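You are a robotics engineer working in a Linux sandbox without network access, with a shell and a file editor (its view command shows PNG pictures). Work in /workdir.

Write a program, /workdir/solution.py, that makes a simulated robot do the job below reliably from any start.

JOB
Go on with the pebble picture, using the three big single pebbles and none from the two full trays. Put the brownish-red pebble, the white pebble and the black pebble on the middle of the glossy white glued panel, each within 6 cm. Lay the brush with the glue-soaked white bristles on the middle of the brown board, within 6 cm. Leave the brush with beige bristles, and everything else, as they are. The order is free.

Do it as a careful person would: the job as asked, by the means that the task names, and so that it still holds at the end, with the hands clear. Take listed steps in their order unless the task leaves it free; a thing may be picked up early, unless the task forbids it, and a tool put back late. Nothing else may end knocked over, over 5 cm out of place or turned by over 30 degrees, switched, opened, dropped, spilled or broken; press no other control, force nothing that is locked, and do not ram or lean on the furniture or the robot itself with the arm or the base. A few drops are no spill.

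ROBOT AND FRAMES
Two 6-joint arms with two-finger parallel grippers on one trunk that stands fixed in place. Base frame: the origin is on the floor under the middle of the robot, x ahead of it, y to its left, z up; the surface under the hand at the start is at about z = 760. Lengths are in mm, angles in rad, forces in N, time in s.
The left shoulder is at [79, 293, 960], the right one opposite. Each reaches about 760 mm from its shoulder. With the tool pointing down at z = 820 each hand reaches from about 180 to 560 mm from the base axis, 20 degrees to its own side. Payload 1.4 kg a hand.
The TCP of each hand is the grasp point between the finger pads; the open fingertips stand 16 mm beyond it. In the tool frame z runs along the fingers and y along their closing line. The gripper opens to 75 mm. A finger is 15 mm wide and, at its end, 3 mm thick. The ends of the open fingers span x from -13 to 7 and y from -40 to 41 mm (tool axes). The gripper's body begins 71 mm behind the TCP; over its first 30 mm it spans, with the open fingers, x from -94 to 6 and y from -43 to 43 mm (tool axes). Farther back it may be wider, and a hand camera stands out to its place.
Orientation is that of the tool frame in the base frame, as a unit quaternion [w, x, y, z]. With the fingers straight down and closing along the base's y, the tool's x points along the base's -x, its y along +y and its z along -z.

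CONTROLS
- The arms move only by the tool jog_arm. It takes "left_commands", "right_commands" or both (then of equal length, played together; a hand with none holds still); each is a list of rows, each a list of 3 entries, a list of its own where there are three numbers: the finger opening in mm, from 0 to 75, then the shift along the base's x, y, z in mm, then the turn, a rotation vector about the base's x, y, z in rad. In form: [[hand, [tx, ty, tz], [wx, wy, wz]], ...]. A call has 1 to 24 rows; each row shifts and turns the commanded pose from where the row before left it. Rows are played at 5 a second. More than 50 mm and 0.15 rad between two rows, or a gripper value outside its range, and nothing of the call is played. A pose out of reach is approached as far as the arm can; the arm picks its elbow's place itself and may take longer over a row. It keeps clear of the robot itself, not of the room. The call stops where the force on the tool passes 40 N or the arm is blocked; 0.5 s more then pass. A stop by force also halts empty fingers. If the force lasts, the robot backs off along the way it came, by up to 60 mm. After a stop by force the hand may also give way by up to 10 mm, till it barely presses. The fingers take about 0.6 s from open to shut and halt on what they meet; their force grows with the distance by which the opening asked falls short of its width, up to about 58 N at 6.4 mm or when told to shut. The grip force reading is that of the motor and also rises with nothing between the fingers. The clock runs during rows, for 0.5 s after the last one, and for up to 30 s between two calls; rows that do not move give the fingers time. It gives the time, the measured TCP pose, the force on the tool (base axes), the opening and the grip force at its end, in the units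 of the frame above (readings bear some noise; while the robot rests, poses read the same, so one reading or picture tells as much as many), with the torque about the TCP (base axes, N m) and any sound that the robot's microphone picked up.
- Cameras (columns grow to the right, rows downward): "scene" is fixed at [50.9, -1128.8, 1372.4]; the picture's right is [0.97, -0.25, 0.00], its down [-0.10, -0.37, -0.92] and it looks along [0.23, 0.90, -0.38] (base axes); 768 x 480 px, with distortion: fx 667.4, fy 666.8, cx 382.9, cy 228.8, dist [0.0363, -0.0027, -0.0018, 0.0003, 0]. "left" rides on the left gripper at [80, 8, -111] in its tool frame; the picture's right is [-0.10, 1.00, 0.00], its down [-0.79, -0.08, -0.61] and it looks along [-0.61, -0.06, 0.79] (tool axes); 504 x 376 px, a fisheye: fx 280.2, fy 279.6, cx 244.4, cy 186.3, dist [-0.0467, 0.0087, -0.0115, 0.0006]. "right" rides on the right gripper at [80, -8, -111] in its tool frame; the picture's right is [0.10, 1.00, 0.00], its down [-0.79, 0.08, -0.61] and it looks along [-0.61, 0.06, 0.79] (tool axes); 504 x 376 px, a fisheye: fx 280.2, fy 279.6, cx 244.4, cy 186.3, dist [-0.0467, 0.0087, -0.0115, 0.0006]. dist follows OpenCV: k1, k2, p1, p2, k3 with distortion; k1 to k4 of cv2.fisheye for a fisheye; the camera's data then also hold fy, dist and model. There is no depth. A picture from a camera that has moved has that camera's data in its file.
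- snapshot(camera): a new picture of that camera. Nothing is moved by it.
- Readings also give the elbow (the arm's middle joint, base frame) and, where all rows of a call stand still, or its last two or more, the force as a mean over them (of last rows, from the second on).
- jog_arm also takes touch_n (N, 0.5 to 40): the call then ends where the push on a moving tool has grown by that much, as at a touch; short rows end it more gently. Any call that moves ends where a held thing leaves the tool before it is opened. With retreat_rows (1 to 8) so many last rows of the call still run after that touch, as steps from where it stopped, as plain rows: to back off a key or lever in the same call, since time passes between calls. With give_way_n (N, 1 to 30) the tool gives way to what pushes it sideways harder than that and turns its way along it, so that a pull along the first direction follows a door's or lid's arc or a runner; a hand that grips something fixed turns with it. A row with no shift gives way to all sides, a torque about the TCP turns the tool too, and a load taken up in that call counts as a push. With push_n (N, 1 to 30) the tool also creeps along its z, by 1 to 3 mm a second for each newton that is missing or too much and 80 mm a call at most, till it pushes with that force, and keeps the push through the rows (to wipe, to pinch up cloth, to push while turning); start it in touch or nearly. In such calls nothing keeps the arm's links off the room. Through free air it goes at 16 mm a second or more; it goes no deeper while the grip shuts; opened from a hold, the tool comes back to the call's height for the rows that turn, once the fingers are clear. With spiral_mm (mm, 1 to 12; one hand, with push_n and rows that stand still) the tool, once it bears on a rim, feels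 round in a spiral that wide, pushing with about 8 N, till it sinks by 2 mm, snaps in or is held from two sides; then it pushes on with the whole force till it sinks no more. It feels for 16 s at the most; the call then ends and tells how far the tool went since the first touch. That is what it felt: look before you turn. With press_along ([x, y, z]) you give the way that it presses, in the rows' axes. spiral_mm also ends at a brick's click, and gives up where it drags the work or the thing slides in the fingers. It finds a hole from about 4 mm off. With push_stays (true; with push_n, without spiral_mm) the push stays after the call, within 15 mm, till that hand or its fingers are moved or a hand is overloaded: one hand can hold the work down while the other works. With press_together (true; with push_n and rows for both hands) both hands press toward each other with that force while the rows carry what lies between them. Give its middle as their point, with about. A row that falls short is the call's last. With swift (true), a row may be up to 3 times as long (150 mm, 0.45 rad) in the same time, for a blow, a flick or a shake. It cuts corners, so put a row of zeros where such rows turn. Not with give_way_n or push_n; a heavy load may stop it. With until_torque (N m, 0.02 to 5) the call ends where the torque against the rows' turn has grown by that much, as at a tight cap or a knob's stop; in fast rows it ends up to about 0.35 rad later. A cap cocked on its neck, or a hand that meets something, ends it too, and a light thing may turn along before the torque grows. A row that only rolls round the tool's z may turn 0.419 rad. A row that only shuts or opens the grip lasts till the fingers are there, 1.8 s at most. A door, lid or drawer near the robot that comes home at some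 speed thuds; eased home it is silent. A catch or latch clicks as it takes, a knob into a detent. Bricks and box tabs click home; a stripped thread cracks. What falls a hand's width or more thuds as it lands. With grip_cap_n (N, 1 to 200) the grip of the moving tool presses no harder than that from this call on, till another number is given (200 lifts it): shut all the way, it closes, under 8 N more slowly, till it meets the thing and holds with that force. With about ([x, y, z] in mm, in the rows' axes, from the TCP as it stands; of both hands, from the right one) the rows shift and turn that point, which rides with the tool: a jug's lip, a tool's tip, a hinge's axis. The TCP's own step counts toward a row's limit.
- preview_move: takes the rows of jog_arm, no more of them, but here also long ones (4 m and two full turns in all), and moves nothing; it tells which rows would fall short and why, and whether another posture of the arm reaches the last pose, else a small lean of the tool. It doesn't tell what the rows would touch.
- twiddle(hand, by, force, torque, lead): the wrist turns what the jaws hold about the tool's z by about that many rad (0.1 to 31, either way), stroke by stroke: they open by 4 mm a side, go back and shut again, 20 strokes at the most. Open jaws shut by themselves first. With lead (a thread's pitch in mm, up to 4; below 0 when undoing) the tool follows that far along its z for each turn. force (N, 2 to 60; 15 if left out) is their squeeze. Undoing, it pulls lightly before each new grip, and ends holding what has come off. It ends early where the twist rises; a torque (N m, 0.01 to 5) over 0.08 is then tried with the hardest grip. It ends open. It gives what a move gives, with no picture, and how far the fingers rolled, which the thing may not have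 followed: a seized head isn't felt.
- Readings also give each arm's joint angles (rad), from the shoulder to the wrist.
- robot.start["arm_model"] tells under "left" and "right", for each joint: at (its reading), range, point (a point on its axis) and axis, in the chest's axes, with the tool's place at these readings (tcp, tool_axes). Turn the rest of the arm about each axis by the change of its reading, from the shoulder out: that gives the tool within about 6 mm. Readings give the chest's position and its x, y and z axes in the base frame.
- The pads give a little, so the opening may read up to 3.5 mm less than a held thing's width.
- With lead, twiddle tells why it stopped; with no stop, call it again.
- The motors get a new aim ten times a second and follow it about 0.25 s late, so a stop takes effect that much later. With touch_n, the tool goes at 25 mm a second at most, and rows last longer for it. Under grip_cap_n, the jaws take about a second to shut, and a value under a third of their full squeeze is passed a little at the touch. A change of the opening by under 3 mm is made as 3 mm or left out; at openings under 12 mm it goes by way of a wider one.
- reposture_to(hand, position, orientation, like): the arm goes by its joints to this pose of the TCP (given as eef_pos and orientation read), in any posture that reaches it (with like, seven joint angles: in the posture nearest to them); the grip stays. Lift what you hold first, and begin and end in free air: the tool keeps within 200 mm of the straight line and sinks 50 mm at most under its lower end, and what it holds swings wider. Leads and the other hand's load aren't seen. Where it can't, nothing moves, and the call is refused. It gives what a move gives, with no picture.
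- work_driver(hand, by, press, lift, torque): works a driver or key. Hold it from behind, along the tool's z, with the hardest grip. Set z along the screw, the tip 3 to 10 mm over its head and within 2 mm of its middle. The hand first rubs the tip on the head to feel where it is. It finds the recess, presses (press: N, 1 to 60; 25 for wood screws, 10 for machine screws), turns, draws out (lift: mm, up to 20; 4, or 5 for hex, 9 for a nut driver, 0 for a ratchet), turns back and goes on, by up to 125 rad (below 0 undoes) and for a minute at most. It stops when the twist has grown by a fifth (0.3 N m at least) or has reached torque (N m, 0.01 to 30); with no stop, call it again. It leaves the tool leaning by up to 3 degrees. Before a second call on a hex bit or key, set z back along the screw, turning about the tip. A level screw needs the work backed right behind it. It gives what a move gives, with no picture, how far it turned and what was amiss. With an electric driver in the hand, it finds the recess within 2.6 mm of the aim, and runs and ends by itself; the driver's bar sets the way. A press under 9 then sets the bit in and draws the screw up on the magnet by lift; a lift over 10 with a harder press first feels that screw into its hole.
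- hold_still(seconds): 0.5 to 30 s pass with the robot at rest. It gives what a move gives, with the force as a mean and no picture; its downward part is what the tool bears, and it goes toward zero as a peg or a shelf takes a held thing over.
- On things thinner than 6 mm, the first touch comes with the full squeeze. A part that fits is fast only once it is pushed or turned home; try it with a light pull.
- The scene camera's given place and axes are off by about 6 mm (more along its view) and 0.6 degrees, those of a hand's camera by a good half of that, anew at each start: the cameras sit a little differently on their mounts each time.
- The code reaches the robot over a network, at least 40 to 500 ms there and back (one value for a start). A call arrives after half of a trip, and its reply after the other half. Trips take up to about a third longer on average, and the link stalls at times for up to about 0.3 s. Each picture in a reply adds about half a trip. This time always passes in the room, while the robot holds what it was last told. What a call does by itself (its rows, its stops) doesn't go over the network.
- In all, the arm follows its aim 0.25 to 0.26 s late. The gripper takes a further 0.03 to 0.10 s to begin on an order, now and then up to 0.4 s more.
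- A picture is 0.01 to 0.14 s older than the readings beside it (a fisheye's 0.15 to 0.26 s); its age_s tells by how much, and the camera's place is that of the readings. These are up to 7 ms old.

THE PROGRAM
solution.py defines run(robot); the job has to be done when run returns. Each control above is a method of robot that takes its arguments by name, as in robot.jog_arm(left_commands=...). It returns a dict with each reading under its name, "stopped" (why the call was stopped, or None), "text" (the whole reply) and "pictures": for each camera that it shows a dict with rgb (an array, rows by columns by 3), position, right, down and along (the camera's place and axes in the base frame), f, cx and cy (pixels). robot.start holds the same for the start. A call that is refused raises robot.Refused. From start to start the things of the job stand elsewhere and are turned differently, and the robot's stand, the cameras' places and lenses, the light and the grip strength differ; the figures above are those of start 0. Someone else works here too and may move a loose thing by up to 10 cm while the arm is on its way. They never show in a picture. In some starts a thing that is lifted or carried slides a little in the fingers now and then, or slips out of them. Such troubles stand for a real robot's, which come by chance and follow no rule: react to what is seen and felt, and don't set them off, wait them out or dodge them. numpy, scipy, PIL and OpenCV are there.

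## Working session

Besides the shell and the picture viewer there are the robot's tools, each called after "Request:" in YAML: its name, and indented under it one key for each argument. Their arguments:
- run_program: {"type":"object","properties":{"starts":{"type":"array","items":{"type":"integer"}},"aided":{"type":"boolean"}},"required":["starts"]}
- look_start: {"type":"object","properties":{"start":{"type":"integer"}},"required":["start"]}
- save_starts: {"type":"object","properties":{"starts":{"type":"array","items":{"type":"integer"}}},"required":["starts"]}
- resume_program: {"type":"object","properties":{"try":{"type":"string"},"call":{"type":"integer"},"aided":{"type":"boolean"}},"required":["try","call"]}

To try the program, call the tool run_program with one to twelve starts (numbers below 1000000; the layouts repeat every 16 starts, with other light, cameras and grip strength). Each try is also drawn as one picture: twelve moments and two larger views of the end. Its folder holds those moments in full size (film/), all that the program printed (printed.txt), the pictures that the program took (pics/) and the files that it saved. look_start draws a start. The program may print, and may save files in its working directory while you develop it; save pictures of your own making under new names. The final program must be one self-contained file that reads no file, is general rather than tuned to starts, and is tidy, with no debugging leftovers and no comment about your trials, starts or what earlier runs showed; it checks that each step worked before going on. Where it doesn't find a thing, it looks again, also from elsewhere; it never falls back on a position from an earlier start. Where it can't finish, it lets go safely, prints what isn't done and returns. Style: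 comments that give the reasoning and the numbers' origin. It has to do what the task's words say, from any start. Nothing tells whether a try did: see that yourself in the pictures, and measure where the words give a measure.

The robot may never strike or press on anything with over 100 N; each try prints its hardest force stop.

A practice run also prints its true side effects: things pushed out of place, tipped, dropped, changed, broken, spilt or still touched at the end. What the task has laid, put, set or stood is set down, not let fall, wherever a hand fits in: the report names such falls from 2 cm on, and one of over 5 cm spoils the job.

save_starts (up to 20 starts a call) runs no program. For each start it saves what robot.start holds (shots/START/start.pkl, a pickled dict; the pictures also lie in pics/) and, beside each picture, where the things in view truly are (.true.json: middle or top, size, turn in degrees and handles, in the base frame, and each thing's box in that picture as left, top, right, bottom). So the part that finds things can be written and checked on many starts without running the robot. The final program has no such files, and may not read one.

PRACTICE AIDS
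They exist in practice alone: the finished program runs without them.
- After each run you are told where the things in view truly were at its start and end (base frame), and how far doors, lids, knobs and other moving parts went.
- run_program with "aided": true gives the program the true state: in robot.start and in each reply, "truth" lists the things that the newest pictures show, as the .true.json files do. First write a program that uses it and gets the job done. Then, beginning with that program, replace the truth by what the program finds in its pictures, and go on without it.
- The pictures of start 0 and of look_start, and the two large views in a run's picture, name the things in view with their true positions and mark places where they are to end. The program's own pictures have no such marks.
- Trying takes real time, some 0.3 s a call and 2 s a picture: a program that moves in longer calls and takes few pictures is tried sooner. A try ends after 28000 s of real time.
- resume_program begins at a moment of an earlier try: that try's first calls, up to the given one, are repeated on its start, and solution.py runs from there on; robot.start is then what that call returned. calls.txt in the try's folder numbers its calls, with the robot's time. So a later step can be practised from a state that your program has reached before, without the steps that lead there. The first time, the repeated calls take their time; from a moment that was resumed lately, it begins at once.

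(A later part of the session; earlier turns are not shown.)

```bash
cd /workdir; sed -n 480,950p solution.py
```

```text
        """Whether a spot lies within the thing's bounding rectangle, widened by margin."""
        own, corners = self.own(spot), self.shape.corners
        return abs(own.real) < corners.real.max() + margin and abs(own.imag) < corners.imag.max() + margin


def excused(shape, points):
    """Which points of a thing need not be seen: the long brush may have an end under the beam."""
    return (points.real < BEAM_FRONT) & (shape is BRUSH)


class Map:
    """Views blended into one top view, each counting most where it shows the bench best."""

    def __init__(self, views, area, height, step, bench=0):
        total = weights = 0
        for view in views:
            top = TopView(view, area, height, step)
            shared = top.seen & (weights > 0)
            if shared.sum() > 200:                  # the exposure differs from picture to picture
                top.colour[..., 0] -= np.median(top.colour[shared, 0] - total[shared, 0] / weights[shared])
            inside = cv2.distanceTransform(top.seen.astype(np.uint8), cv2.DIST_L2, 3)
            weight = top.quality**4 * (np.minimum(inside, 25 / step) * step / 25)**2    # fade out over 25 mm
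            total, weights = total + top.colour * weight[..., None], weights + weight
        self.area, self.step, self.seen = area, step, weights > 0
        self.colour = (total / (weights[..., None] + 1e-20) - bench).astype(np.float32)
        # The beam's shade deepens towards its edge and beyond, as measured on the bare bench there.
        from_beam = area[0] + step * np.arange(len(self.seen))[:, None] - BEAM_FRONT
        self.colour[..., 0] += np.interp(from_beam, [-15, 0, 25], [0.7, 0.3, 0])
        self.under_beam = from_beam < 0
        self.strength = self.edges(ALL_COLOURS)[1]

    def edges(self, mix):
        """Direction and strength of the edges in a mix of the colours. Slopes per mm, squared as
        complex numbers, tell how an edge runs whichever side is the brighter; the blur lets a
        thin line count like a step."""
        smooth = np.dstack([blur(self.colour @ np.float32(weights), sigma) for weights, sigma in mix])
        slope = (np.gradient(smooth, axis=0) + 1j * np.gradient(smooth, axis=1)) / self.step
        squared, inner = (slope**2).sum(2), cv2.erode(self.seen.astype(np.uint8), square(7))
        direction = blur(np.dstack([squared.real, squared.imag]) * inner[..., None], 1) * inner[..., None]
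        return direction, blur((abs(slope)**2).sum(2) * inner, 1) * inner

    def sample(self, image, points):
        """The image's values at an array [m, n] of points; remap takes under 32768 rows at a time."""
        cells = (points - complex(self.area[0], self.area[2])).astype(np.complex64) / self.step
        rows, columns = np.ascontiguousarray(cells.real), np.ascontiguousarray(cells.imag)
        return np.concatenate([cv2.remap(image, columns[n:n + 30000], rows[n:n + 30000], cv2.INTER_LINEAR)
                               for n in range(0, len(cells), 30000)])

    def having(self, look):
        """1 where the map has that look."""
        if look == "plain":
            # The grain of the brown board and the deepening shade under the beam are no jumble.
            return blur((self.strength < 0.03**2) | (self.having("brown") > 0) | self.under_beam, 1)
        if look == "streaky":
            light = self.colour[..., 0]
            ripple = blur(np.minimum(abs(blur(light, 1) - blur(light, 3.5)), 0.015), 3)
            return blur(ripple > 0.0055, 1)         # grain gives up to 0.004, the glue about 0.009
        low, high = COLOURS[look]
        return (self.seen & (self.colour > low).all(2) & (self.colour < high).all(2)).astype(np.float32)

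    def _outline_fit(self, shape, field, spots, yaws):
        """[yaw, spot]: 1 where edges run all along the outline, 0 on plain or jumbled ground."""
        fits = []
        for spin in np.exp(1j * yaws):
            outline = spots[:, None] + shape.outline * spin
            edges, wanted = self.sample(field, outline), (shape.normals * spin)**2
            # A fifth may be hidden, and besides half of what is excused.
            shown = np.maximum(edges[..., 2].sum(1), 0.8 * len(wanted) - 0.5 * excused(shape, outline).sum(1))
            fits.append((edges[..., 0] @ wanted.real + edges[..., 1] @ wanted.imag) / shown)
        return np.array(fits)

    def candidates(self, shape):
        """The likeliest places of a shape, best first, scored from 0 to 1 by outline and looks."""
        masks = [self.having(look) for look, _, _ in shape.parts]
        direction, strength = self.edges(shape.mix)
        # All edges count alike for the score; for the exact place the strong ones count for more.
        all_edges, strong_edges = (np.dstack([direction / (strength + faint**2)[..., None], strength > 0])
                                   for faint in (shape.faint, 5 * shape.faint))

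        def score(spots, yaws):
            scores = self._outline_fit(shape, all_edges, spots, yaws)
            scores[scores < 0.3] = 0                # not worth a look at the colours
            i, j = np.nonzero(scores)
            for mask, (_, points, needed) in zip(masks, shape.parts) if len(i) else ():
                places = spots[j, None] + points * np.exp(1j * yaws[i, None])
                # What is excused counts as nearly right, so that a brush seen whole still wins.
                shares = np.maximum(self.sample(mask, places), 0.85 * excused(shape, places)).mean(1)
                scores[i, j] *= np.minimum(shares / needed, 1)**2
            return scores

        spots = grid(*self.area, 2 * self.step)
        middle = blur(masks[0], abs(shape.corners.imag).max() / 2 / self.step)
        spots = spots[self.sample(middle, spots[:, None])[:, 0] > 0.48]
        if not len(spots):
            return []
        yaw_step = min(3 * self.step / shape.radius, 0.4)
        yaws = np.arange(0, shape.period, yaw_step)
        scores, found = score(spots, yaws), []
        while scores.max() > 0.2 and len(found) < 5:
            i, j = np.unravel_index(scores.argmax(), scores.shape)
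            scores[:, abs(spots - spots[j]) < 20] = 0
            near = spots[j] + self.step * grid(-2, 2, -2, 2, 1 / 3)
            turns = yaws[i] + yaw_step * np.linspace(-1.5, 1.5, 13)
            fits = self._outline_fit(shape, strong_edges, near, turns)
            i, j = np.unravel_index(fits.argmax(), fits.shape)
            found.append(Found(shape, near[j], turns[i], score(near[j:j + 1], turns[i:i + 1]).item()))
        return sorted(found, key=lambda f: -f.score)

    def clutter(self):
        """Points of the jumbled patches over 4 cm wide: the trays, the pots, the stacks."""
        jumbled = (blur(1 - self.having("plain"), 14 / self.step) > 0.55).astype(np.uint8)
        jumbled = cv2.morphologyEx(jumbled, cv2.MORPH_OPEN, square(int(40 / self.step)))
        points = grid(*self.area, 6)
        return points[self.sample(jumbled, points[:, None])[:, 0] > 0]


def find(shape, views, bench, area, ground, glue_brush, may_have_tipped):
    """The likely places in an area for a thing that lies at the height ground, best first."""
    chart = Map(views, area, ground + shape.height, shape.step, bench)
    candidates = chart.candidates(shape)
    for corners in shape.edgewise if may_have_tipped else ():
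        narrow = replace(shape, corners=corners)
        # The line of shade along the beam would pass for a dark thing on its edge.
        candidates += [replace(c, shape=shape, on_edge=True) for c in chart.candidates(narrow)
                       if c.spot.real > BEAM_FRONT + 12]
    if shape is WHITE:          # a brush's bristles or ferrule would pass for it
        brushes = [b for b in chart.candidates(ANY_BRUSH) if b.score > 0.5] + [glue_brush] * bool(glue_brush)
        candidates = [c for c in candidates if all(abs(b.own(c.spot) - 60) > 22 for b in brushes)]
    return sorted((replace(c, ground=ground) for c in candidates), key=lambda c: -c.score)


def bench_colour(views):
    """The light blue bench fills most of the work area and is its bluest part."""
    chart = Map(views, WORK_AREA, BENCH, 4)
    colours = chart.colour[chart.seen]
    warmth = colours[:, 1] + colours[:, 2]
    return np.median(colours[warmth < np.percentile(warmth, 60)], 0)


# ---------------------------------------------------------------------------------------------
# Choosing poses: many are weighed at once, and the cheapest that the arm can take wins. Each term
# of a cost is scaled to be about 1 where it begins to matter; a finger on an obstacle costs 40.

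CLUTTER_TOP = BENCH + 48        # the pots, which are higher than the trays
LIFT = 32.0                     # 15 over the highest pebble, and too low for a slip to do harm


def above(position, height=LIFT):
    """The place at that height on the way down to a grip: straight over it or, where the fingers
    have to slant in under the beam's edge, so far out that the TCP comes from 22 in front of it."""
    out = np.maximum(BEAM_FRONT + 22 - position[..., :1], 0) * np.clip(height / LIFT, 0, 1)
    return position + out * [1, 0, 0] + height * UP


def hand_points(opening):
    """Points on the outside of a hand in tool axes: the fingers' edges, its body and its camera."""
    edges = [((7, 0, TIP), (7, 0, -52)), ((7, 3, TIP), (7, 25, -52)), ((-5, 0, TIP), (-45, 0, -34)),
             ((-5, 3, TIP), (-45, 14, -34)), ((-45, 14, -34), (-94, 5, -54)), ((-45, 14, -34), (-20, 25, -66))]
    finger = np.concatenate([np.linspace(a, b, 7) for a, b in edges]) + [0, opening / 2, 0]
    body = [(x, y, z) for x in (-94, -44, 6) for y in (-43, 0, 43) for z in (-71, -101)]
    camera = [(x, y, z) for x in (45, 78, 108) for y in (-22, 22) for z in (-108, -138)]
    return np.concatenate([finger, finger * [1, -1, 1], body, camera])


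def room_to_robot(points):
    """Least distance of each set of points [..., n, 3] from the beam and from what stands on it."""
    x, y, z = np.moveaxis(points, -1, 0)
    outside = np.stack([x - BEAM_FRONT, abs(y) - BEAM_END, np.maximum(BEAM_BOTTOM - z, z - BEAM_TOP)])
    beam = np.linalg.norm(np.maximum(outside, 0), axis=0) + np.minimum(outside.max(0), 0)
    posts = np.hypot(x - 60, np.minimum(abs(y), abs(abs(y) - 300))) - 50
    return np.minimum(beam, posts).min(-1)


def angles_between(orientations, orientation):
    return Rotation.from_matrix(orientations @ orientation.T).magnitude()


class Poses:
    """Candidate poses of one hand, with what each would cost."""

    def __init__(self, hand, position, orientation, opening):
        self.position, self.orientation = position, orientation
        self.points = position[:, None] + hand_points(opening) @ np.swapaxes(orientation, 1, 2)
        arm = Posture(hand, position, orientation)
        self.room, self.reachable = room_to_robot(self.points), arm.reachable()
        # Near the ends of its joints' ranges the arm sags and answers less finely.
        self.cost = np.maximum((arm.stretch - 440) / 56, 0)**2 + (arm.roll / 1.9)**4
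        self.cost += np.maximum((18 - self.room) / 6, 0)**2
        self.cost[~self.reachable | (self.room < 4)] = np.inf

    def pose(self, index):
        return self.position[index], self.orientation[index]

    def require_way_down(self):
        raised = [self.points + (above(self.position, height) - self.position)[:, None]
                  for height in (LIFT / 2, LIFT)]
        self.cost[room_to_robot(np.concatenate(raised, 1)) < 4] = np.inf

    def likeness(self, position, orientation):
        """From 0 to 1: half for being turned like that pose, half for having the same fingertip places."""
        apart = self.position - position + (self.orientation - orientation)[:, :, 2] * TIP
        askew = np.cross(self.orientation[:, :, 1], orientation[:, 1])[:, 2]
        same_tips = 1 - np.linalg.norm(apart[:, :2], axis=1) / 7 - abs(askew) / 0.3
        same_turn = 1 - angles_between(self.orientation, orientation) / 0.3
        return (np.maximum(same_tips, 0) + np.maximum(same_turn, 0)) / 2

    def best(self):
        """Index of the cheapest pose, or None if there is no possible one."""
        return int(self.cost.argmin()) if np.isfinite(self.cost.min()) else None


class Obstacles:
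    """Heights of what lies on the bench, in cells of 2 mm."""

    def __init__(self, things, clutter):
        x0, x1, y0, y1 = WORK_AREA
        self.origin = complex(x0 - 200, y0 - 200)
        self.heights = np.zeros(((x1 - x0 + 400) // 2, (y1 - y0 + 400) // 2), np.float32)
        self.heights[self._cells(clutter)] = CLUTTER_TOP
        self.heights = cv2.dilate(self.heights, square(9))      # out to the trays' rims
        for thing in sorted(things, key=lambda t: t.top):
            rows, columns = self._cells(thing.points(thing.shape.corners))
            cv2.fillPoly(self.heights, [np.c_[columns, rows].astype(np.int32)], thing.top)

    def _cells(self, points):
        cells = (points - self.origin) / 2
        return (np.clip(np.rint(cells.real).astype(int), 0, self.heights.shape[0] - 1),
                np.clip(np.rint(cells.imag).astype(int), 0, self.heights.shape[1] - 1))

    def near(self, points, margin):
        """The greatest height within margin of each point."""
        size = 2 * round(margin / 2) + 1
        disc = cv2.getStructuringElement(cv2.MORPH_ELLIPSE, (size, size))
        return cv2.dilate(self.heights, disc)[self._cells(points)]

    def cost(self, points):
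        """For each set of points [m, n, 3]: more the nearer it comes to an obstacle."""
        spots = points[..., 0] + 1j * points[..., 1]
        return sum(price * (self.near(spots, margin) > points[..., 2]).any(1)
                   for margin, price in ((10, 1), (6, 3), (4, 6), (0, 30)))


def combinations(*values):
    return [array.ravel() for array in np.meshgrid(*values, indexing="ij")]


def jaw_opening(shape):
    """About 12 mm of room on either side of a pebble or of the brush's neck."""
    return 38.0 if shape is BRUSH else 48.0


def tip_gap(shape):
    """How far the fingertips stay over the ground: enough to keep them out of the glue, yet
    below the widest part of the flattest pebble (6) and of the brush's handle (4)."""
    return 1.0 if shape is BRUSH else 3.2


def holding_poses(hand, shape, spots, ground, yaw, pitch, roll):
    """Poses in which the tool's axis runs through a thing that rests at spots."""
    orientation = attitude(yaw, pitch, roll)
    tips = np.array([(x, y * jaw_opening(shape) / 2, TIP) for x in (7, -5) for y in (-1, 1)])
    over_middle = tip_gap(shape) - (orientation[:, 2] @ tips.T).min(1) - shape.height
    middle = np.c_[spots.real, spots.imag, np.full(len(spots), ground + shape.height)]
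    position = middle + orientation[:, :, 2] * (over_middle / orientation[:, 2, 2])[:, None]
    return Poses(hand, position, orientation, jaw_opening(shape))


# Leaning back reaches things close to the beam; leaning out reaches the far plates.
PITCHES = np.radians([-24, -16, -8, 0, 8, 16, 22, 28, 34, 40])


def plan_grip(hand, thing, obstacles):
    """The ways to take a thing, and the pitch of each. A pebble is best taken across its width;
    the brush must be, by its neck, near its centre of mass and well away from the glue. Close to
    an obstacle the jaws come down off centre, and push the thing clear as they shut."""
    if thing.shape is BRUSH:
        turns, along, aside = np.radians([0, 180]), [5, -10, 18, -25], [0, -5, 5, -9, 9]
    else:
        # The last turn has the jaws shut along the beam, which is how they come nearest to it.
        turns, along, aside = np.r_[np.radians(np.arange(0, 360, 12)), -thing.yaw], [0], [0, -7, 7]
    turns, along, aside, pitch, roll = combinations(turns, along, aside, PITCHES, [0, -0.1, 0.1])
    spots = thing.points(along + 1j * aside * np.exp(1j * turns))
    poses = holding_poses(hand, thing.shape, spots, thing.ground, thing.yaw + turns, pitch, roll)
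    # Pitch and roll both raise a fingertip towards the thing's widest part, over which it slips off.
    poses.cost += (abs(pitch) / 0.4 + abs(roll) / 0.06)**2
    poses.cost += 4 * np.sin(turns)**2 + (along / 20)**2 + (aside / 4)**2 + obstacles.cost(poses.points)
    poses.require_way_down()
    return poses, pitch


def plan_rake(hand, thing, obstacles):
    """The ways to get hold of a brush that lies too close along the beam for the jaws to span it:
    the fingertips come down behind its handle or, where the beam leaves no room for that, on it."""
    along, behind, yaw, pitch = combinations(range(-75, 31, 7), range(4, 25, 4), [0, -0.2, 0.2], PITCHES[:4])
    poses = holding_poses(hand, thing.shape, thing.points(along) - behind, thing.ground, yaw, pitch, 0)
    # From 24 behind its middle on, the sloping backs of the fingers clear the handle.
    poses.cost += (along / 30)**2 + ((24 - behind) / 6)**2 + obstacles.cost(poses.points)
    poses.require_way_down()
    return poses


def plan_release(hand, thing, aim, ground, obstacles):
    """The ways to set a thing down at aim or up to 20 mm short of it, and the pitch of each.
    A brush taken on its edge (8 by 17) is leant past its tipping point, so that it ends flat."""
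    heading, shape, rolls = azimuth(hand, [aim.real, aim.imag]), thing.shape, [0]
    if shape is BRUSH:
        rolls = [-0.6, 0.6] if thing.on_edge else [0, -0.14, 0.14, -0.28, 0.28]
    short, yaw, pitch, roll = combinations([0, 10, 20], np.radians(np.arange(-105, 106, 15)), PITCHES, rolls)
    spots = aim - short * np.exp(1j * heading)
    poses = holding_poses(hand, shape, spots, ground, heading + yaw, pitch, roll)
    poses.cost += (short / 12)**2 + (pitch / 0.6)**2 + (roll / 0.2)**2 + obstacles.cost(poses.points)
    return poses, pitch


def plan_look(hand, thing, like):
    """A pose, turned as nearly as may be to like, whose camera shows the thing clear of the
    fingers. The picture begins about straight along the tool's axis from the camera, 80 mm off
    that axis, so a large thing is put farther off and towards the fingers' side."""
    radius = thing.shape.radius
    yaw, pitch, farther = combinations(np.radians(np.arange(0, 360, 10)), PITCHES[1:-1], [0, 30])
    orientation = attitude(yaw, pitch)
    in_tool = np.c_[np.full(len(yaw), min(0, 55 - radius)), 0 * yaw, 70 + 0.75 * radius + farther]
    position = [thing.spot.real, thing.spot.imag, thing.top] - (orientation @ in_tool[..., None])[..., 0]
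    poses = Poses(hand, position, orientation, OPEN)
    poses.cost += angles_between(orientation, like) + (pitch / 0.3)**2 + farther / 60
    rim = thing.points(thing.shape.outline * (1 + 8 / radius))
    rim = np.c_[rim.real, rim.imag, np.full(len(rim), thing.top)]
    camera = (position + orientation @ [80, 0, -111])[:, None]
    too_flat = np.linalg.norm((rim - camera)[..., :2], axis=-1) > 0.9 * SLANT * (camera - rim)[..., 2]
    poses.cost += 30 * (behind_beam(camera, rim) | too_flat).mean(1)
    return poses


# ---------------------------------------------------------------------------------------------
# Moving an arm
#
# Friction holds the tool 4 to 9 mm behind its command in height, and the arm is soft: about 0.4 N
# for each further mm. The force readings are too unsteady to show so light a touch, but the
# position is read to 0.1 mm. So a touch is known by the tool no longer following.

GRIP_FORCE = 30.0       # a hundred times the weight of a pebble or the brush
REST = (np.zeros(3), np.zeros(3))
STALL = 7.0             # mm of command without answer: about 3 N; sticking joints give up to 4 mm


def angles_of(hand, position, orientation):
    """Yaw, pitch and roll, the yaw counted the way round that the roll joint can go."""
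    yaw, pitch, roll = Rotation.from_matrix(orientation @ TOOL_DOWN).as_euler("ZYX")
    heading = azimuth(hand, position - orientation @ WRIST_TO_TCP)
    return np.array([heading + wrap(yaw - heading), -pitch, roll])


def straight_way(hand, start, end, stride, turning=0.13):
    """Poses from one to another, at most stride and turning apart, eased so that a load is not jerked."""
    angles = angles_of(hand, *start)
    shift, swing = end[0] - start[0], angles_of(hand, *end) - angles
    # Easing makes the longest step 1.5 times the mean one.
    count = int(np.ceil(1.5 * max(np.linalg.norm(shift) / stride, abs(swing).sum() / turning, 0.1)))
    t = np.arange(1, count + 1)[:, None] / count
    t = t * t * (3 - 2 * t)
    return start[0] + t * shift, attitude(*(angles + t * swing).T)


def whole_way(hand, stops, stride, turning=0.13):
    legs = [straight_way(hand, a, b, stride, turning) for a, b in zip(stops, stops[1:])]
    return [np.concatenate(part) for part in zip(*legs)]


class Arm:
    """One arm, spoken to in true poses."""

    def __init__(self, robot, hand):
        self.robot, self.hand = robot, hand
        self.errors, self.calibrated = Errors(hand), False
        self.bench = None               # the bench's colour in this hand's camera
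        self.jaws = OPEN                # the opening last asked for
        self.lead = np.zeros(3)         # how far the commanded position is ahead of the reading
        self._note(robot.start)
        place, axes = View.read_camera(robot.start["pictures"][hand])
        self.mount = (self.read_orientation.T @ (place - self.read_position), self.read_orientation.T @ axes)

    def _note(self, reply):
        w, x, y, z = reply[self.hand + "_orientation"]
        self.read_orientation = Rotation.from_quat([x, y, z, w]).as_matrix()
        self.read_position = np.array(reply[self.hand + "_eef_pos"], float)
        self.opening = reply[self.hand + "_opening"]

    @property
    def pose(self):
        return self.errors.true_pose(self.read_position, self.read_orientation)

    @property
    def position(self):
        return self.pose[0]

    @property
    def orientation(self):
        return self.pose[1]

    @property
    def holding(self):
        """Empty jaws shut to 0; the thinnest thing, the brush on its edge, reads over 4."""
        return self.jaws == 0 and self.opening > 4

    def _play(self, rows, **options):
        """Play rows of (shift, turn), 24 to a call. False if they were stopped or refused."""
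        for first in range(0, len(rows), 24):
            part, before = rows[first:first + 24], self.read_position
            commands = [[self.jaws, list(map(float, shift)), list(map(float, spin))] for shift, spin in part]
            try:
                reply = self.robot.jog_arm(**{self.hand + "_commands": commands}, **options)
            except self.robot.Refused:
                return False
            self._note(reply)
            self.lead += np.sum([shift for shift, _ in part], 0) - (self.read_position - before)
            if reply["stopped"] or np.linalg.norm(self.lead) > 30 or "out of reach" in reply["text"]:
                self.lead[:] = 0        # the robot has taken the command back to where the tool is
            if reply["stopped"]:
                return False
        return True

    def _rows(self, positions, orientations):
        rows, p, r = [], self.read_position, self.read_orientation
        for pose in zip(positions, orientations):
            next_p, next_r = self.errors.reading_for(*pose)
            rows.append((next_p - p, Rotation.from_matrix(next_r @ r.T).as_rotvec()))
            p, r = next_p, next_r
        return rows

    def move(self, position, orientation, stride=36):
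        """Go straight there, to within the joints' friction. False if stopped."""
        rows = self._rows(*straight_way(self.hand, self.pose, (np.array(position, float), orientation), stride))
        # The lead left by the last move is given up on the way, or it would add to the new one.
        share = self.lead / max(len(rows), 3)
        rows += [REST] * max(3 - len(rows), 0)
        return self._play([(shift - share, spin) for shift, spin in rows] + [REST])

    def _route(self, position, orientation):
        """Stops on a way there. Where the straight one grazes the beam, the hand backs away from
        it, turns, and comes in again."""
        ends = self.pose, (np.array(position, float), orientation)

        def room(stops):
            positions, orientations = whole_way(self.hand, stops, 12)
            poses = Poses(self.hand, positions, orientations, self.opening)
            return min(poses.room.min(), 12) - 20 * np.mean(~poses.reachable)

        detours = [[ends[0], *[(np.maximum(p, [BEAM_FRONT + out, -np.inf, 0]), r) for p, r in ends], ends[1]]
                   for out in (60, 85, 110, 135)]
        return max([list(ends)] + detours, key=lambda stops: room(stops) - 1.5 * (len(stops) > 2))

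    def travel(self, position, orientation, stride=36):
        stops = self._route(position, orientation)
        return all(self.move(*stop, stride) for stop in stops[1:])

    def come_over(self, position, orientation):
        """Go to the place above a pose. False unless it got there, to twice the joints' friction:
        near its own body the robot cuts moves short."""
        return (self.travel(above(position), orientation, stride=25)
                and np.linalg.norm(self.position - above(position)) < 18
                and angles_between(self.orientation, orientation) < 0.2)

    def can_come_down(self, position, orientation):
        """Whether the robot, which keeps clear of its body by its readings, would go there."""
        stops = self._route(above(position), orientation) + [(position, orientation)]
        rows = self._rows(*whole_way(self.hand, stops, 200, turning=0.6))[:24]
        commands = [[self.jaws, shift.tolist(), spin.tolist()] for shift, spin in rows]
        commands[0][1] = (rows[0][0] - self.lead).tolist()
        try:
            reply = self.robot.preview_move(**{self.hand + "_commands": commands})
        except self.robot.Refused:
```

```bash
cd /workdir; sed -n 950,1393p solution.py
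```

```text
        except self.robot.Refused:
            return False
        return not reply.get(self.hand + " hand would fall short")

    def _step(self, rise, over=None):
        """One small step in height. With over it also steers the TCP over that place, but no
        harder than friction calls for: a fingertip that has caught would later spring free."""
        aside = np.zeros(2)
        if over is not None:
            miss = above(over, self.position[2] + rise - over[2]) - self.position
            aside = np.clip(self.lead[:2] + 0.7 * miss[:2], -7, 7) - self.lead[:2]
        return self._play(self._rows([self.position + [*aside, rise]], [self.orientation]))

    def sink(self, height, depth, over=None):
        """Come down towards a height until the tool rests on something. False if there is
        nothing down to depth below it."""
        mark, idle = self.position[2], -12.0        # friction first has to change sides
        for _ in range(40):
            if self.position[2] < height - depth:
                break
            drop = np.clip((self.position[2] - height) / 3, 2.5, 5)
            moved_on = self._step(-drop, over)
            idle += drop
            if self.position[2] < mark - 1.2:
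                mark, idle = self.position[2], 0.0
            # High up a touch is unlikely, and the joints are still breaking free one by one.
            if idle > STALL * (1 if self.position[2] < height + 11 else 2) or not moved_on:
                return True
        return False

    def ease_down(self, height, over=None, span=8):
        """Come down to a height, or to the first sign of a touch (about 1.5 N) in the last span.
        The light plates are not to be leant on: a few newtons can shove or flip them."""
        if not self.sink(height, -span, over):
            free = self.lead[2]
            for _ in range(span + 2):
                if self.position[2] < height + 1 or self.lead[2] < free - 3.5:
                    break
                self._step(-2, over)
        self.relax()

    def hover(self, over, gap):
        """After a touch, rise clear and come down again to gap above it, exactly over a place.
        It takes about 11 mm of command to break the friction's hold on the way up."""
        height = self.position[2] + gap
        self._play([((gap + 11) * UP - self.lead, np.zeros(3)), REST])
        for _ in range(12):
            if self.position[2] > height + 1:
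                break
            self._step(2.5)
        self._step(-2 - self.lead[2], over)
        for _ in range(20):
            if self.position[2] < height + 1:
                break
            self._step(-1.5, over)
        self.relax()

    def relax(self):
        """After coming down, take the command back towards the middle of the friction's hold (2.5
        below the tool), so that the tool neither creeps on nor drops when its support goes.
        More than 5 mm, or a quick move, would lift it."""
        rise = np.clip(-2.5 - self.lead[2], 0, 4.8)
        self._play([(rise / 4 * UP, np.zeros(3))] * 4 + [REST])

    def wait(self):
        """The jaws start late and take a second to shut; this gives them time to settle."""
        self._play([REST])

    def set_jaws(self, opening):
        if opening != self.jaws:
            self.jaws = float(opening)
            self._play([REST], grip_cap_n=GRIP_FORCE)
            self.wait()

    def look(self):
        """A picture is older than the pose that comes with it, and the soft arm takes a while to
        settle. So one is used only when it repeats the one before, to about a pixel."""
        before = None
        for _ in range(10):
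            picture = self.robot.snapshot(camera=self.hand)["pictures"][self.hand]
            light = blur(np.log(picture["rgb"][..., :3].mean(2) + 8), 1.5)
            light -= light.mean()
            if before is not None and np.percentile(abs(light - before), 95) < 0.1:     # grain gives 0.02
                break
            before = light
        return View(picture, self.mount, self.opening, self.errors)


# ---------------------------------------------------------------------------------------------
# The job

GOALS = {RED: PANEL, WHITE: PANEL, BLACK: PANEL, BRUSH: BOARD}
ON_GOAL = 50.0          # the job's 60, less the error of measuring it
TRUST = 0.13            # about what a thing's score loses when a third of it is hidden
# Poses (x, y, z, yaw, pitch) of the left hand for its survey; the right hand's are mirrored. The
# first three look along the beam, which would hide the near strip from any other side; the rest
# differ in height, reach and turn, so that each joint's error shows.
SURVEY = [(300, 330, 985, -1.57, 0), (300, 170, 985, -1.57, 0), (290, 20, 965, -1.57, 0), (330, 130, 980, 0, 0),
          (430, 130, 890, 0, 0), (470, 170, 890, -1.7, 0), (490, 120, 880, -0.4, 0.3)]
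SURVEY_AREA = {"left": (140, 770, -280, 560), "right": (140, 770, -520, 280)}     # what each sees sharply
SURVEY_SHIFTS = [(0, 0, 0), (-25, 45, -25), (15, -30, -30)]     # a new survey looks from elsewhere
PARKED = (300, 400, 980)        # high and to its own side, out of the other arm's way
FREE_AIR = 880.0                # from this height of the TCP on, the hand is over everything in reach


def flat(position):
    return complex(position[0], position[1])


def surroundings(thing, margin):
    reach = thing.shape.radius + margin
    return thing.spot.real - reach, thing.spot.real + reach, thing.spot.imag - reach, thing.spot.imag + reach


def nearer_hand(spot):
    return "left" if spot.imag > 0 else "right"


@dataclass
class Plan:
    hand: str
    grip: tuple             # position and orientation
    release: tuple          # None: the fingers don't grip there, but rake the thing away from the beam
    detour: bool            # it only brings the thing to where a hand can take it to its goal
    cost: float


class Job:
    def __init__(self, robot):
        self.arms = {hand: Arm(robot, hand) for hand in SIDE}
        self.known = {}                             # shape: where it was last seen or left
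        self.surveys = {hand: 0 for hand in SIDE}
        self.misses = Counter()                     # shape: the searches that didn't find it
        self.handled = {}                           # shape: where a hand last had it, and may have tipped it
        self.clutter = {}                           # hand: the points that it saw
        self.bad_grips = []                         # (the thing's spot, pose, what it costs from now on)

    # ---- looking

    def rise(self, arm):
        if arm.position[2] < FREE_AIR - 10:
            arm.travel([*arm.position[:2], FREE_AIR], arm.orientation)

    def park(self, arm):
        place = np.array(PARKED) * [1, SIDE[arm.hand], 1]
        for _ in range(3):
            if np.linalg.norm(arm.position - place) > 40:
                self.rise(arm)
                arm.travel(place, TOOL_DOWN)

    def use(self, hand):
        """That arm, once the other one is out of its way."""
        self.park(self.arms["left" if hand == "right" else "right"])
        return self.arms[hand]

    def ground_at(self, spot):
        on_plate = any(self.known[plate].covers(spot) for plate in (PANEL, BOARD) if plate in self.known)
        return PLATE_TOP if on_plate else BENCH

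    def obstacles(self, but):
        things = [thing for shape, thing in self.known.items() if shape is not but]
        return Obstacles(things, np.concatenate(list(self.clutter.values())))

    def sight(self, arm, shape, views, area, ground, trust=0.0):
        """Where views show a thing, or None. Trust is added to the score of its known place. Over
        200 from where a hand had it (100 for a push, 100 for a roll) a look-alike is the likelier."""
        def merit(found):
            stayed = trust and abs(found.spot - self.known[shape].spot) < 20
            strayed = shape in self.handled and abs(found.spot - self.handled[shape]) > 200
            return found.score + trust * stayed - TRUST * strayed

        def best(area, ground):
            found = find(shape, views, arm.bench, area, ground, self.known.get(BRUSH), shape in self.handled)
            return max((f for f in found if merit(f) > shape.sure), key=merit, default=None)

        thing = best(area, ground)
        # What it lies on decides the plane of the map.
        if thing and shape in GOALS and self.ground_at(thing.spot) != ground:
            thing = best(surroundings(thing, 30), self.ground_at(thing.spot)) or thing
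        return thing

    def recognise(self, arm, shape, views, trust):
        """Find a known thing again, within the 100 that someone may have moved it, and note its place."""
        before = self.known[shape]
        if thing := self.sight(arm, shape, views, surroundings(before, 125), before.ground, trust):
            self.known[shape] = thing
        return thing

    def survey(self, hand, shapes):
        """Photograph the bench, learn the hand's errors from it, and find these shapes."""
        arm, side, views = self.use(hand), SIDE[hand], []
        shift = SURVEY_SHIFTS[self.surveys[hand] % len(SURVEY_SHIFTS)]
        self.surveys[hand] += 1
        self.rise(arm)
        arm.set_jaws(OPEN)
        for *position, yaw, pitch in SURVEY:
            arm.travel(np.add(position, shift) * [1, side, 1], attitude(yaw * side, pitch))
            views.append(arm.look())
        if not arm.calibrated:
            arm.errors, agreeing = calibrate(hand, views)
            arm.calibrated = agreeing > 50          # four corner pairs for each of the 13 unknowns
            arm.bench = bench_colour(views)
            self.clutter[hand] = Map(views, WORK_AREA, BENCH + 10, 2, arm.bench).clutter()
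        for shape in shapes:
            thing = self.sight(arm, shape, views, SURVEY_AREA[hand], BENCH)
            if thing and (shape not in self.known or thing.score > self.known[shape].score):
                self.known[shape] = thing

    def inspect(self, arm, shape, like=None):
        """Look closely where a thing should be, from up to three sides. Returns it, or None.
        The plates and what lies on them get the benefit of the doubt: a plate is never seen whole
        from one side, and the white pebble hardly stands out from the white panel."""
        views, trust = [], TRUST * (self.ground_at(self.known[shape].spot) == PLATE_TOP)
        poses = plan_look(arm.hand, self.known[shape], arm.orientation if like is None else like)
        arm.set_jaws(OPEN)
        while len(views) < 3 and (i := poses.best()) is not None:
            arm.travel(*poses.pose(i))
            views.append(arm.look())
            seen = self.recognise(arm, shape, views[-1:], trust)
            if seen or (len(views) > 1 and (seen := self.recognise(arm, shape, views, trust))):
                return seen
            poses.cost[angles_between(poses.orientation, poses.orientation[i]) < 0.9] = np.inf
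        # Glare can burn out half of the white panel; the other half still shows that it has stayed.
        if shape is PANEL and views and (seen := self.recognise(arm, shape, views, 3 * TRUST)):
            return seen
        del self.known[shape]
        return None

    def search(self, shape):
        """Make sure that a thing's place is known, by new surveys if need be."""
        for hand in sorted(SIDE, key=self.surveys.get):
            if shape not in self.known and self.misses[shape] < len(SURVEY_SHIFTS):
                self.survey(hand, [other for other in (PANEL, BOARD, *GOALS) if other not in self.known])
        self.misses[shape] += shape not in self.known
        return shape in self.known

    # ---- deciding

    def on_goal(self, shape):
        thing, goal = self.known.get(shape), self.known.get(GOALS[shape])
        return bool(thing and goal) and abs(thing.spot - goal.spot) < ON_GOAL

    def failures_at(self, spot):
        return [(pose, price) for place, pose, price in self.bad_grips if abs(place - spot) < 12]

    def aim(self, hand, shape):
        """The brush goes to the very middle. The pebbles go to a triangle 28 from it, which
        leaves room for the fingers; its far corners come first, so that none is reached over."""
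        middle = self.known[GOALS[shape]].spot
        if shape is BRUSH:
            return middle
        outward = np.exp(1j * azimuth(hand, [middle.real, middle.imag]))
        others = [self.known[other].spot for other in PEBBLES if other is not shape and other in self.known]
        places = middle + 28 * outward * np.exp(1j * np.radians([60, -60, 180, 120, -120, 0]))
        return max(places, key=lambda place: min([abs(place - other) for other in others] + [40]))

    def meeting_place(self, shape, obstacles):
        """A free spot between the arms, for a thing that no hand can both take and deliver."""
        places = grid(280, 380, -60, 60, 20)
        heights = obstacles.near(places[:, None] + ellipse(*[2 * shape.radius] * 2), 30).max(1)
        return places[np.lexsort((abs(places.imag), heights))[0]]

    def plan(self, shape, hands):
        """The cheapest Plan, or None."""
        thing, obstacles, plans = self.known[shape], self.obstacles(shape), []

        def mind_failures(poses):
            for pose, price in self.failures_at(thing.spot):
                poses.cost += price * poses.likeness(*pose)

        for detour in (False, True):
            for hand in hands:
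                aim = self.meeting_place(shape, obstacles) if detour else self.aim(hand, shape)
                grips, grip_pitch = plan_grip(hand, thing, obstacles)
                mind_failures(grips)
                releases, release_pitch = plan_release(hand, thing, aim, self.ground_at(aim), obstacles)
                # A pebble may be set down tilted; the long brush has to stay level.
                for pitches in PITCHES[:, None] if shape is BRUSH else [PITCHES]:
                    grip_cost = np.where(np.isin(grip_pitch, pitches), grips.cost, np.inf)
                    release_cost = np.where(np.isin(release_pitch, pitches), releases.cost, np.inf)
                    plans.append(Plan(hand, grips.pose(grip_cost.argmin()), releases.pose(release_cost.argmin()),
                                      detour, grip_cost.min() + release_cost.min()))
            if any(np.isfinite(plan.cost) for plan in plans):
                break
        # Raking costs as much as a grip that leaves the hand 5 mm to the beam, or as two failed ones.
        for hand in hands if shape is BRUSH and thing.spot.real < BEAM_FRONT + 50 else ():
            mind_failures(rakes := plan_rake(hand, thing, obstacles))
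            plans.append(Plan(hand, rakes.pose(rakes.cost.argmin()), None, True, rakes.cost.min() + 12))
        best = min(plans, key=lambda plan: plan.cost)
        return best if np.isfinite(best.cost) else None

    # ---- handling

    def take(self, arm, shape, position, orientation):
        """Grip a thing from above and lift it. False, with the hand open again, if that failed."""
        thing, price = self.known[shape], 6
        if arm.come_over(position, orientation):
            # A last look: it may have been moved while the hand came down. Up to 8 mm or
            # 0.15 rad the planned grip still fits.
            if seen := self.recognise(arm, shape, [arm.look()], TRUST):
                shift = seen.spot - thing.spot
                if abs(shift) > 8 or (shape is BRUSH and abs(wrap(seen.yaw - thing.yaw)) > 0.15):
                    return False
                position = position + [shift.real, shift.imag, 0]
            # A first miss says nothing against the grip: if the thing is then found in the same
            # place again, it was only too close or too hidden to be recognised.
            missed_before = any(earlier == 0 for _, earlier in self.failures_at(thing.spot))
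            if not (seen or missed_before):
                price = 0
            elif self.grip(arm, shape, position):
                # A brush that reaches under the beam (40 high) is drawn out at half the height first.
                out = max(BEAM_FRONT + 12 - thing.points(shape.corners).real.min(), 0) * (shape is BRUSH)
                if out:
                    arm.move(position + [out, 0, LIFT / 2], orientation, stride=12)
                arm.move(above(position + [out, 0, 0], LIFT + 4), orientation, stride=12)
                if arm.holding:
                    return True
        self.bad_grips.append((thing.spot, (position, orientation), price))
        self.let_go(arm)
        return False

    def grip(self, arm, shape, position):
        """The ground is felt for, as its height is known to 5 mm only; but where a finger could
        meet the glued panel, the pictures' height has to do. An earlier touch means that a finger
        has come down on something or, if other grips end the same way, that the height is off."""
        self.handled[shape] = spot = self.known[shape].spot
        too_high = position[2] - tip_gap(shape) + 5.5 + 2 * min(len(self.failures_at(spot)), 2)
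        if PANEL in self.known and self.known[PANEL].covers(flat(position), 35):
            arm.ease_down(position[2], position)
            if arm.position[2] > too_high + 2:      # it stops at the first doubt, 2 mm sooner
                return False
        elif arm.sink(position[2], 12, position) and arm.position[2] < too_high:
            # A leaning hand touches with one corner of one fingertip. The middle of the other
            # one grips 6 along the tool's x and 35 along its y from there, and so is higher.
            higher = abs(arm.orientation[2, :2]) @ [6, 35]
            arm.hover(position, max(tip_gap(shape) - higher, 0.7))
        else:
            return False
        arm.set_jaws(0)
        low, high = (4, 22) if shape is BRUSH else (8, 33)      # least and greatest width, less the pads' give
        return low < arm.opening < high

    def rake(self, arm, position, orientation):
        """Draw the brush out to 75 from the beam. The fingertips come to rest on its handle (8 high)
        or on the bench behind it, either known to 5. They trail, as leading they would jam, and are
        sent only as much lower as the arm's height wanders on the way."""
        self.handled[BRUSH] = spot = self.known[BRUSH].spot
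        arm.set_jaws(12)
        if arm.come_over(position, orientation):
            arm.ease_down(position[2] - 5, position, span=20)
            arm.move([BEAM_FRONT + 75, position[1], arm.position[2] - 4], orientation, stride=8)
        arm.move(above(arm.position, LIFT + 4), arm.orientation, stride=12)
        self.bad_grips.append((spot, (position, orientation), 6))       # counts only if it has stayed
        self.inspect(arm, BRUSH)

    def let_go(self, arm):
        """Open just enough to clear what is between the fingers, and rise."""
        arm.set_jaws(max(arm.jaws, min(max(arm.opening, 20) + 14, OPEN)))
        arm.move(above(arm.position, LIFT + 4), arm.orientation, stride=12)

    def carry(self, arm, shape, position, orientation):
        """Bring a held thing over a pose, low unless clutter is in the way. False if it didn't get there."""
        stops = [(above(position), orientation)]
        way = np.linspace(flat(arm.position), flat(position), 60)
        if self.obstacles(shape).near(way, 20).max() >= CLUTTER_TOP:
            height = CLUTTER_TOP + LIFT + 4         # the load hangs 20 below the TCP
            stops = [([*arm.position[:2], height], arm.orientation), ([*position[:2], height], orientation)] + stops
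        for _ in range(3):
            if arm.holding and all(arm.travel(*stop, stride=25) for stop in stops):
                return arm.holding
            arm.wait()
        return False

    def deliver(self, arm, shape, release, grip):
        """Set a held thing down at the release or, if the way is blocked, where it was lifted.
        Wherever it ends, by a slip too, its likely place is noted."""
        back = np.r_[arm.position[:2], grip[0][2]]
        arrived = self.carry(arm, shape, *release)
        if arm.holding:
            if not arrived:
                self.carry(arm, shape, back, grip[1])
            arm.ease_down(release[0][2] if arrived else grip[0][2])
        self.handled[shape] = spot = flat(arm.position + 8 * arm.orientation[:, 2])
        yaw = self.known[shape].yaw + Rotation.from_matrix(arm.orientation @ grip[1].T).as_rotvec()[2]
        self.known[shape] = Found(shape, spot, yaw, 0, self.ground_at(spot))
        self.let_go(arm)

    def move(self, shape):
        """One attempt to bring a thing to its goal."""
        hands = [hand for hand, arm in self.arms.items() if arm.calibrated]
        if not (hands and self.search(shape) and self.search(GOALS[shape])) or self.on_goal(shape):
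            return
        if not (plan := self.plan(shape, hands)):
            del self.known[shape]       # out of reach as it was seen; a new survey may see it better
            return
        arm, expected = self.use(plan.hand), self.known[shape].spot
        if not (plan.detour or self.inspect(arm, GOALS[shape], plan.release[1])):
            return
        seen = self.inspect(arm, shape, plan.grip[1])
        # A thing that has been moved is seen at a slant; the next attempt looks at it squarely.
        if not seen or abs(seen.spot - expected) > 25:
            return
        arm.set_jaws(jaw_opening(shape))
        for _ in range(25):             # a preview moves nothing, so many grips can be asked about
            if not (plan := self.plan(shape, [arm.hand])):
                return
            if arm.can_come_down(*plan.grip):
                if plan.release is None:
                    self.rake(arm, *plan.grip)
                elif self.take(arm, shape, *plan.grip):
                    self.deliver(arm, shape, plan.release, plan.grip)
                    self.inspect(arm, shape)
                return
            self.bad_grips.append((seen.spot, plan.grip, 12))

    def run(self):
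        """Up to three rounds of five attempts a thing: a slip or a moved thing costs one or two."""
        for hand, arm in self.arms.items():
            while not arm.calibrated and self.surveys[hand] < len(SURVEY_SHIFTS):
                self.survey(hand, [PANEL, BOARD, *GOALS])
        for _ in range(3):
            for shape in GOALS:
                for _ in range(5):
                    if not self.on_goal(shape):
                        self.move(shape)
            # A later step, or someone else, may have shifted what was done earlier.
            for goal in (BOARD, PANEL):
                if self.search(goal):
                    arm = self.use(nearer_hand(self.known[goal].spot))
                    for shape in [goal] + [s for s in GOALS if GOALS[s] is goal and self.on_goal(s)]:
                        self.inspect(arm, shape)
            if all(map(self.on_goal, GOALS)):
                break
        for arm in self.arms.values():
            self.park(arm)


def run(robot):
    """Do the job. Every attempt ends with the hand open and raised, so giving up is safe too."""
    job = Job(robot)
    job.run()
    for shape, goal in GOALS.items():
        if not job.on_goal(shape):
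            print(f"Not done: the {shape.name} was not seen on the middle of the {goal.name}.")
```

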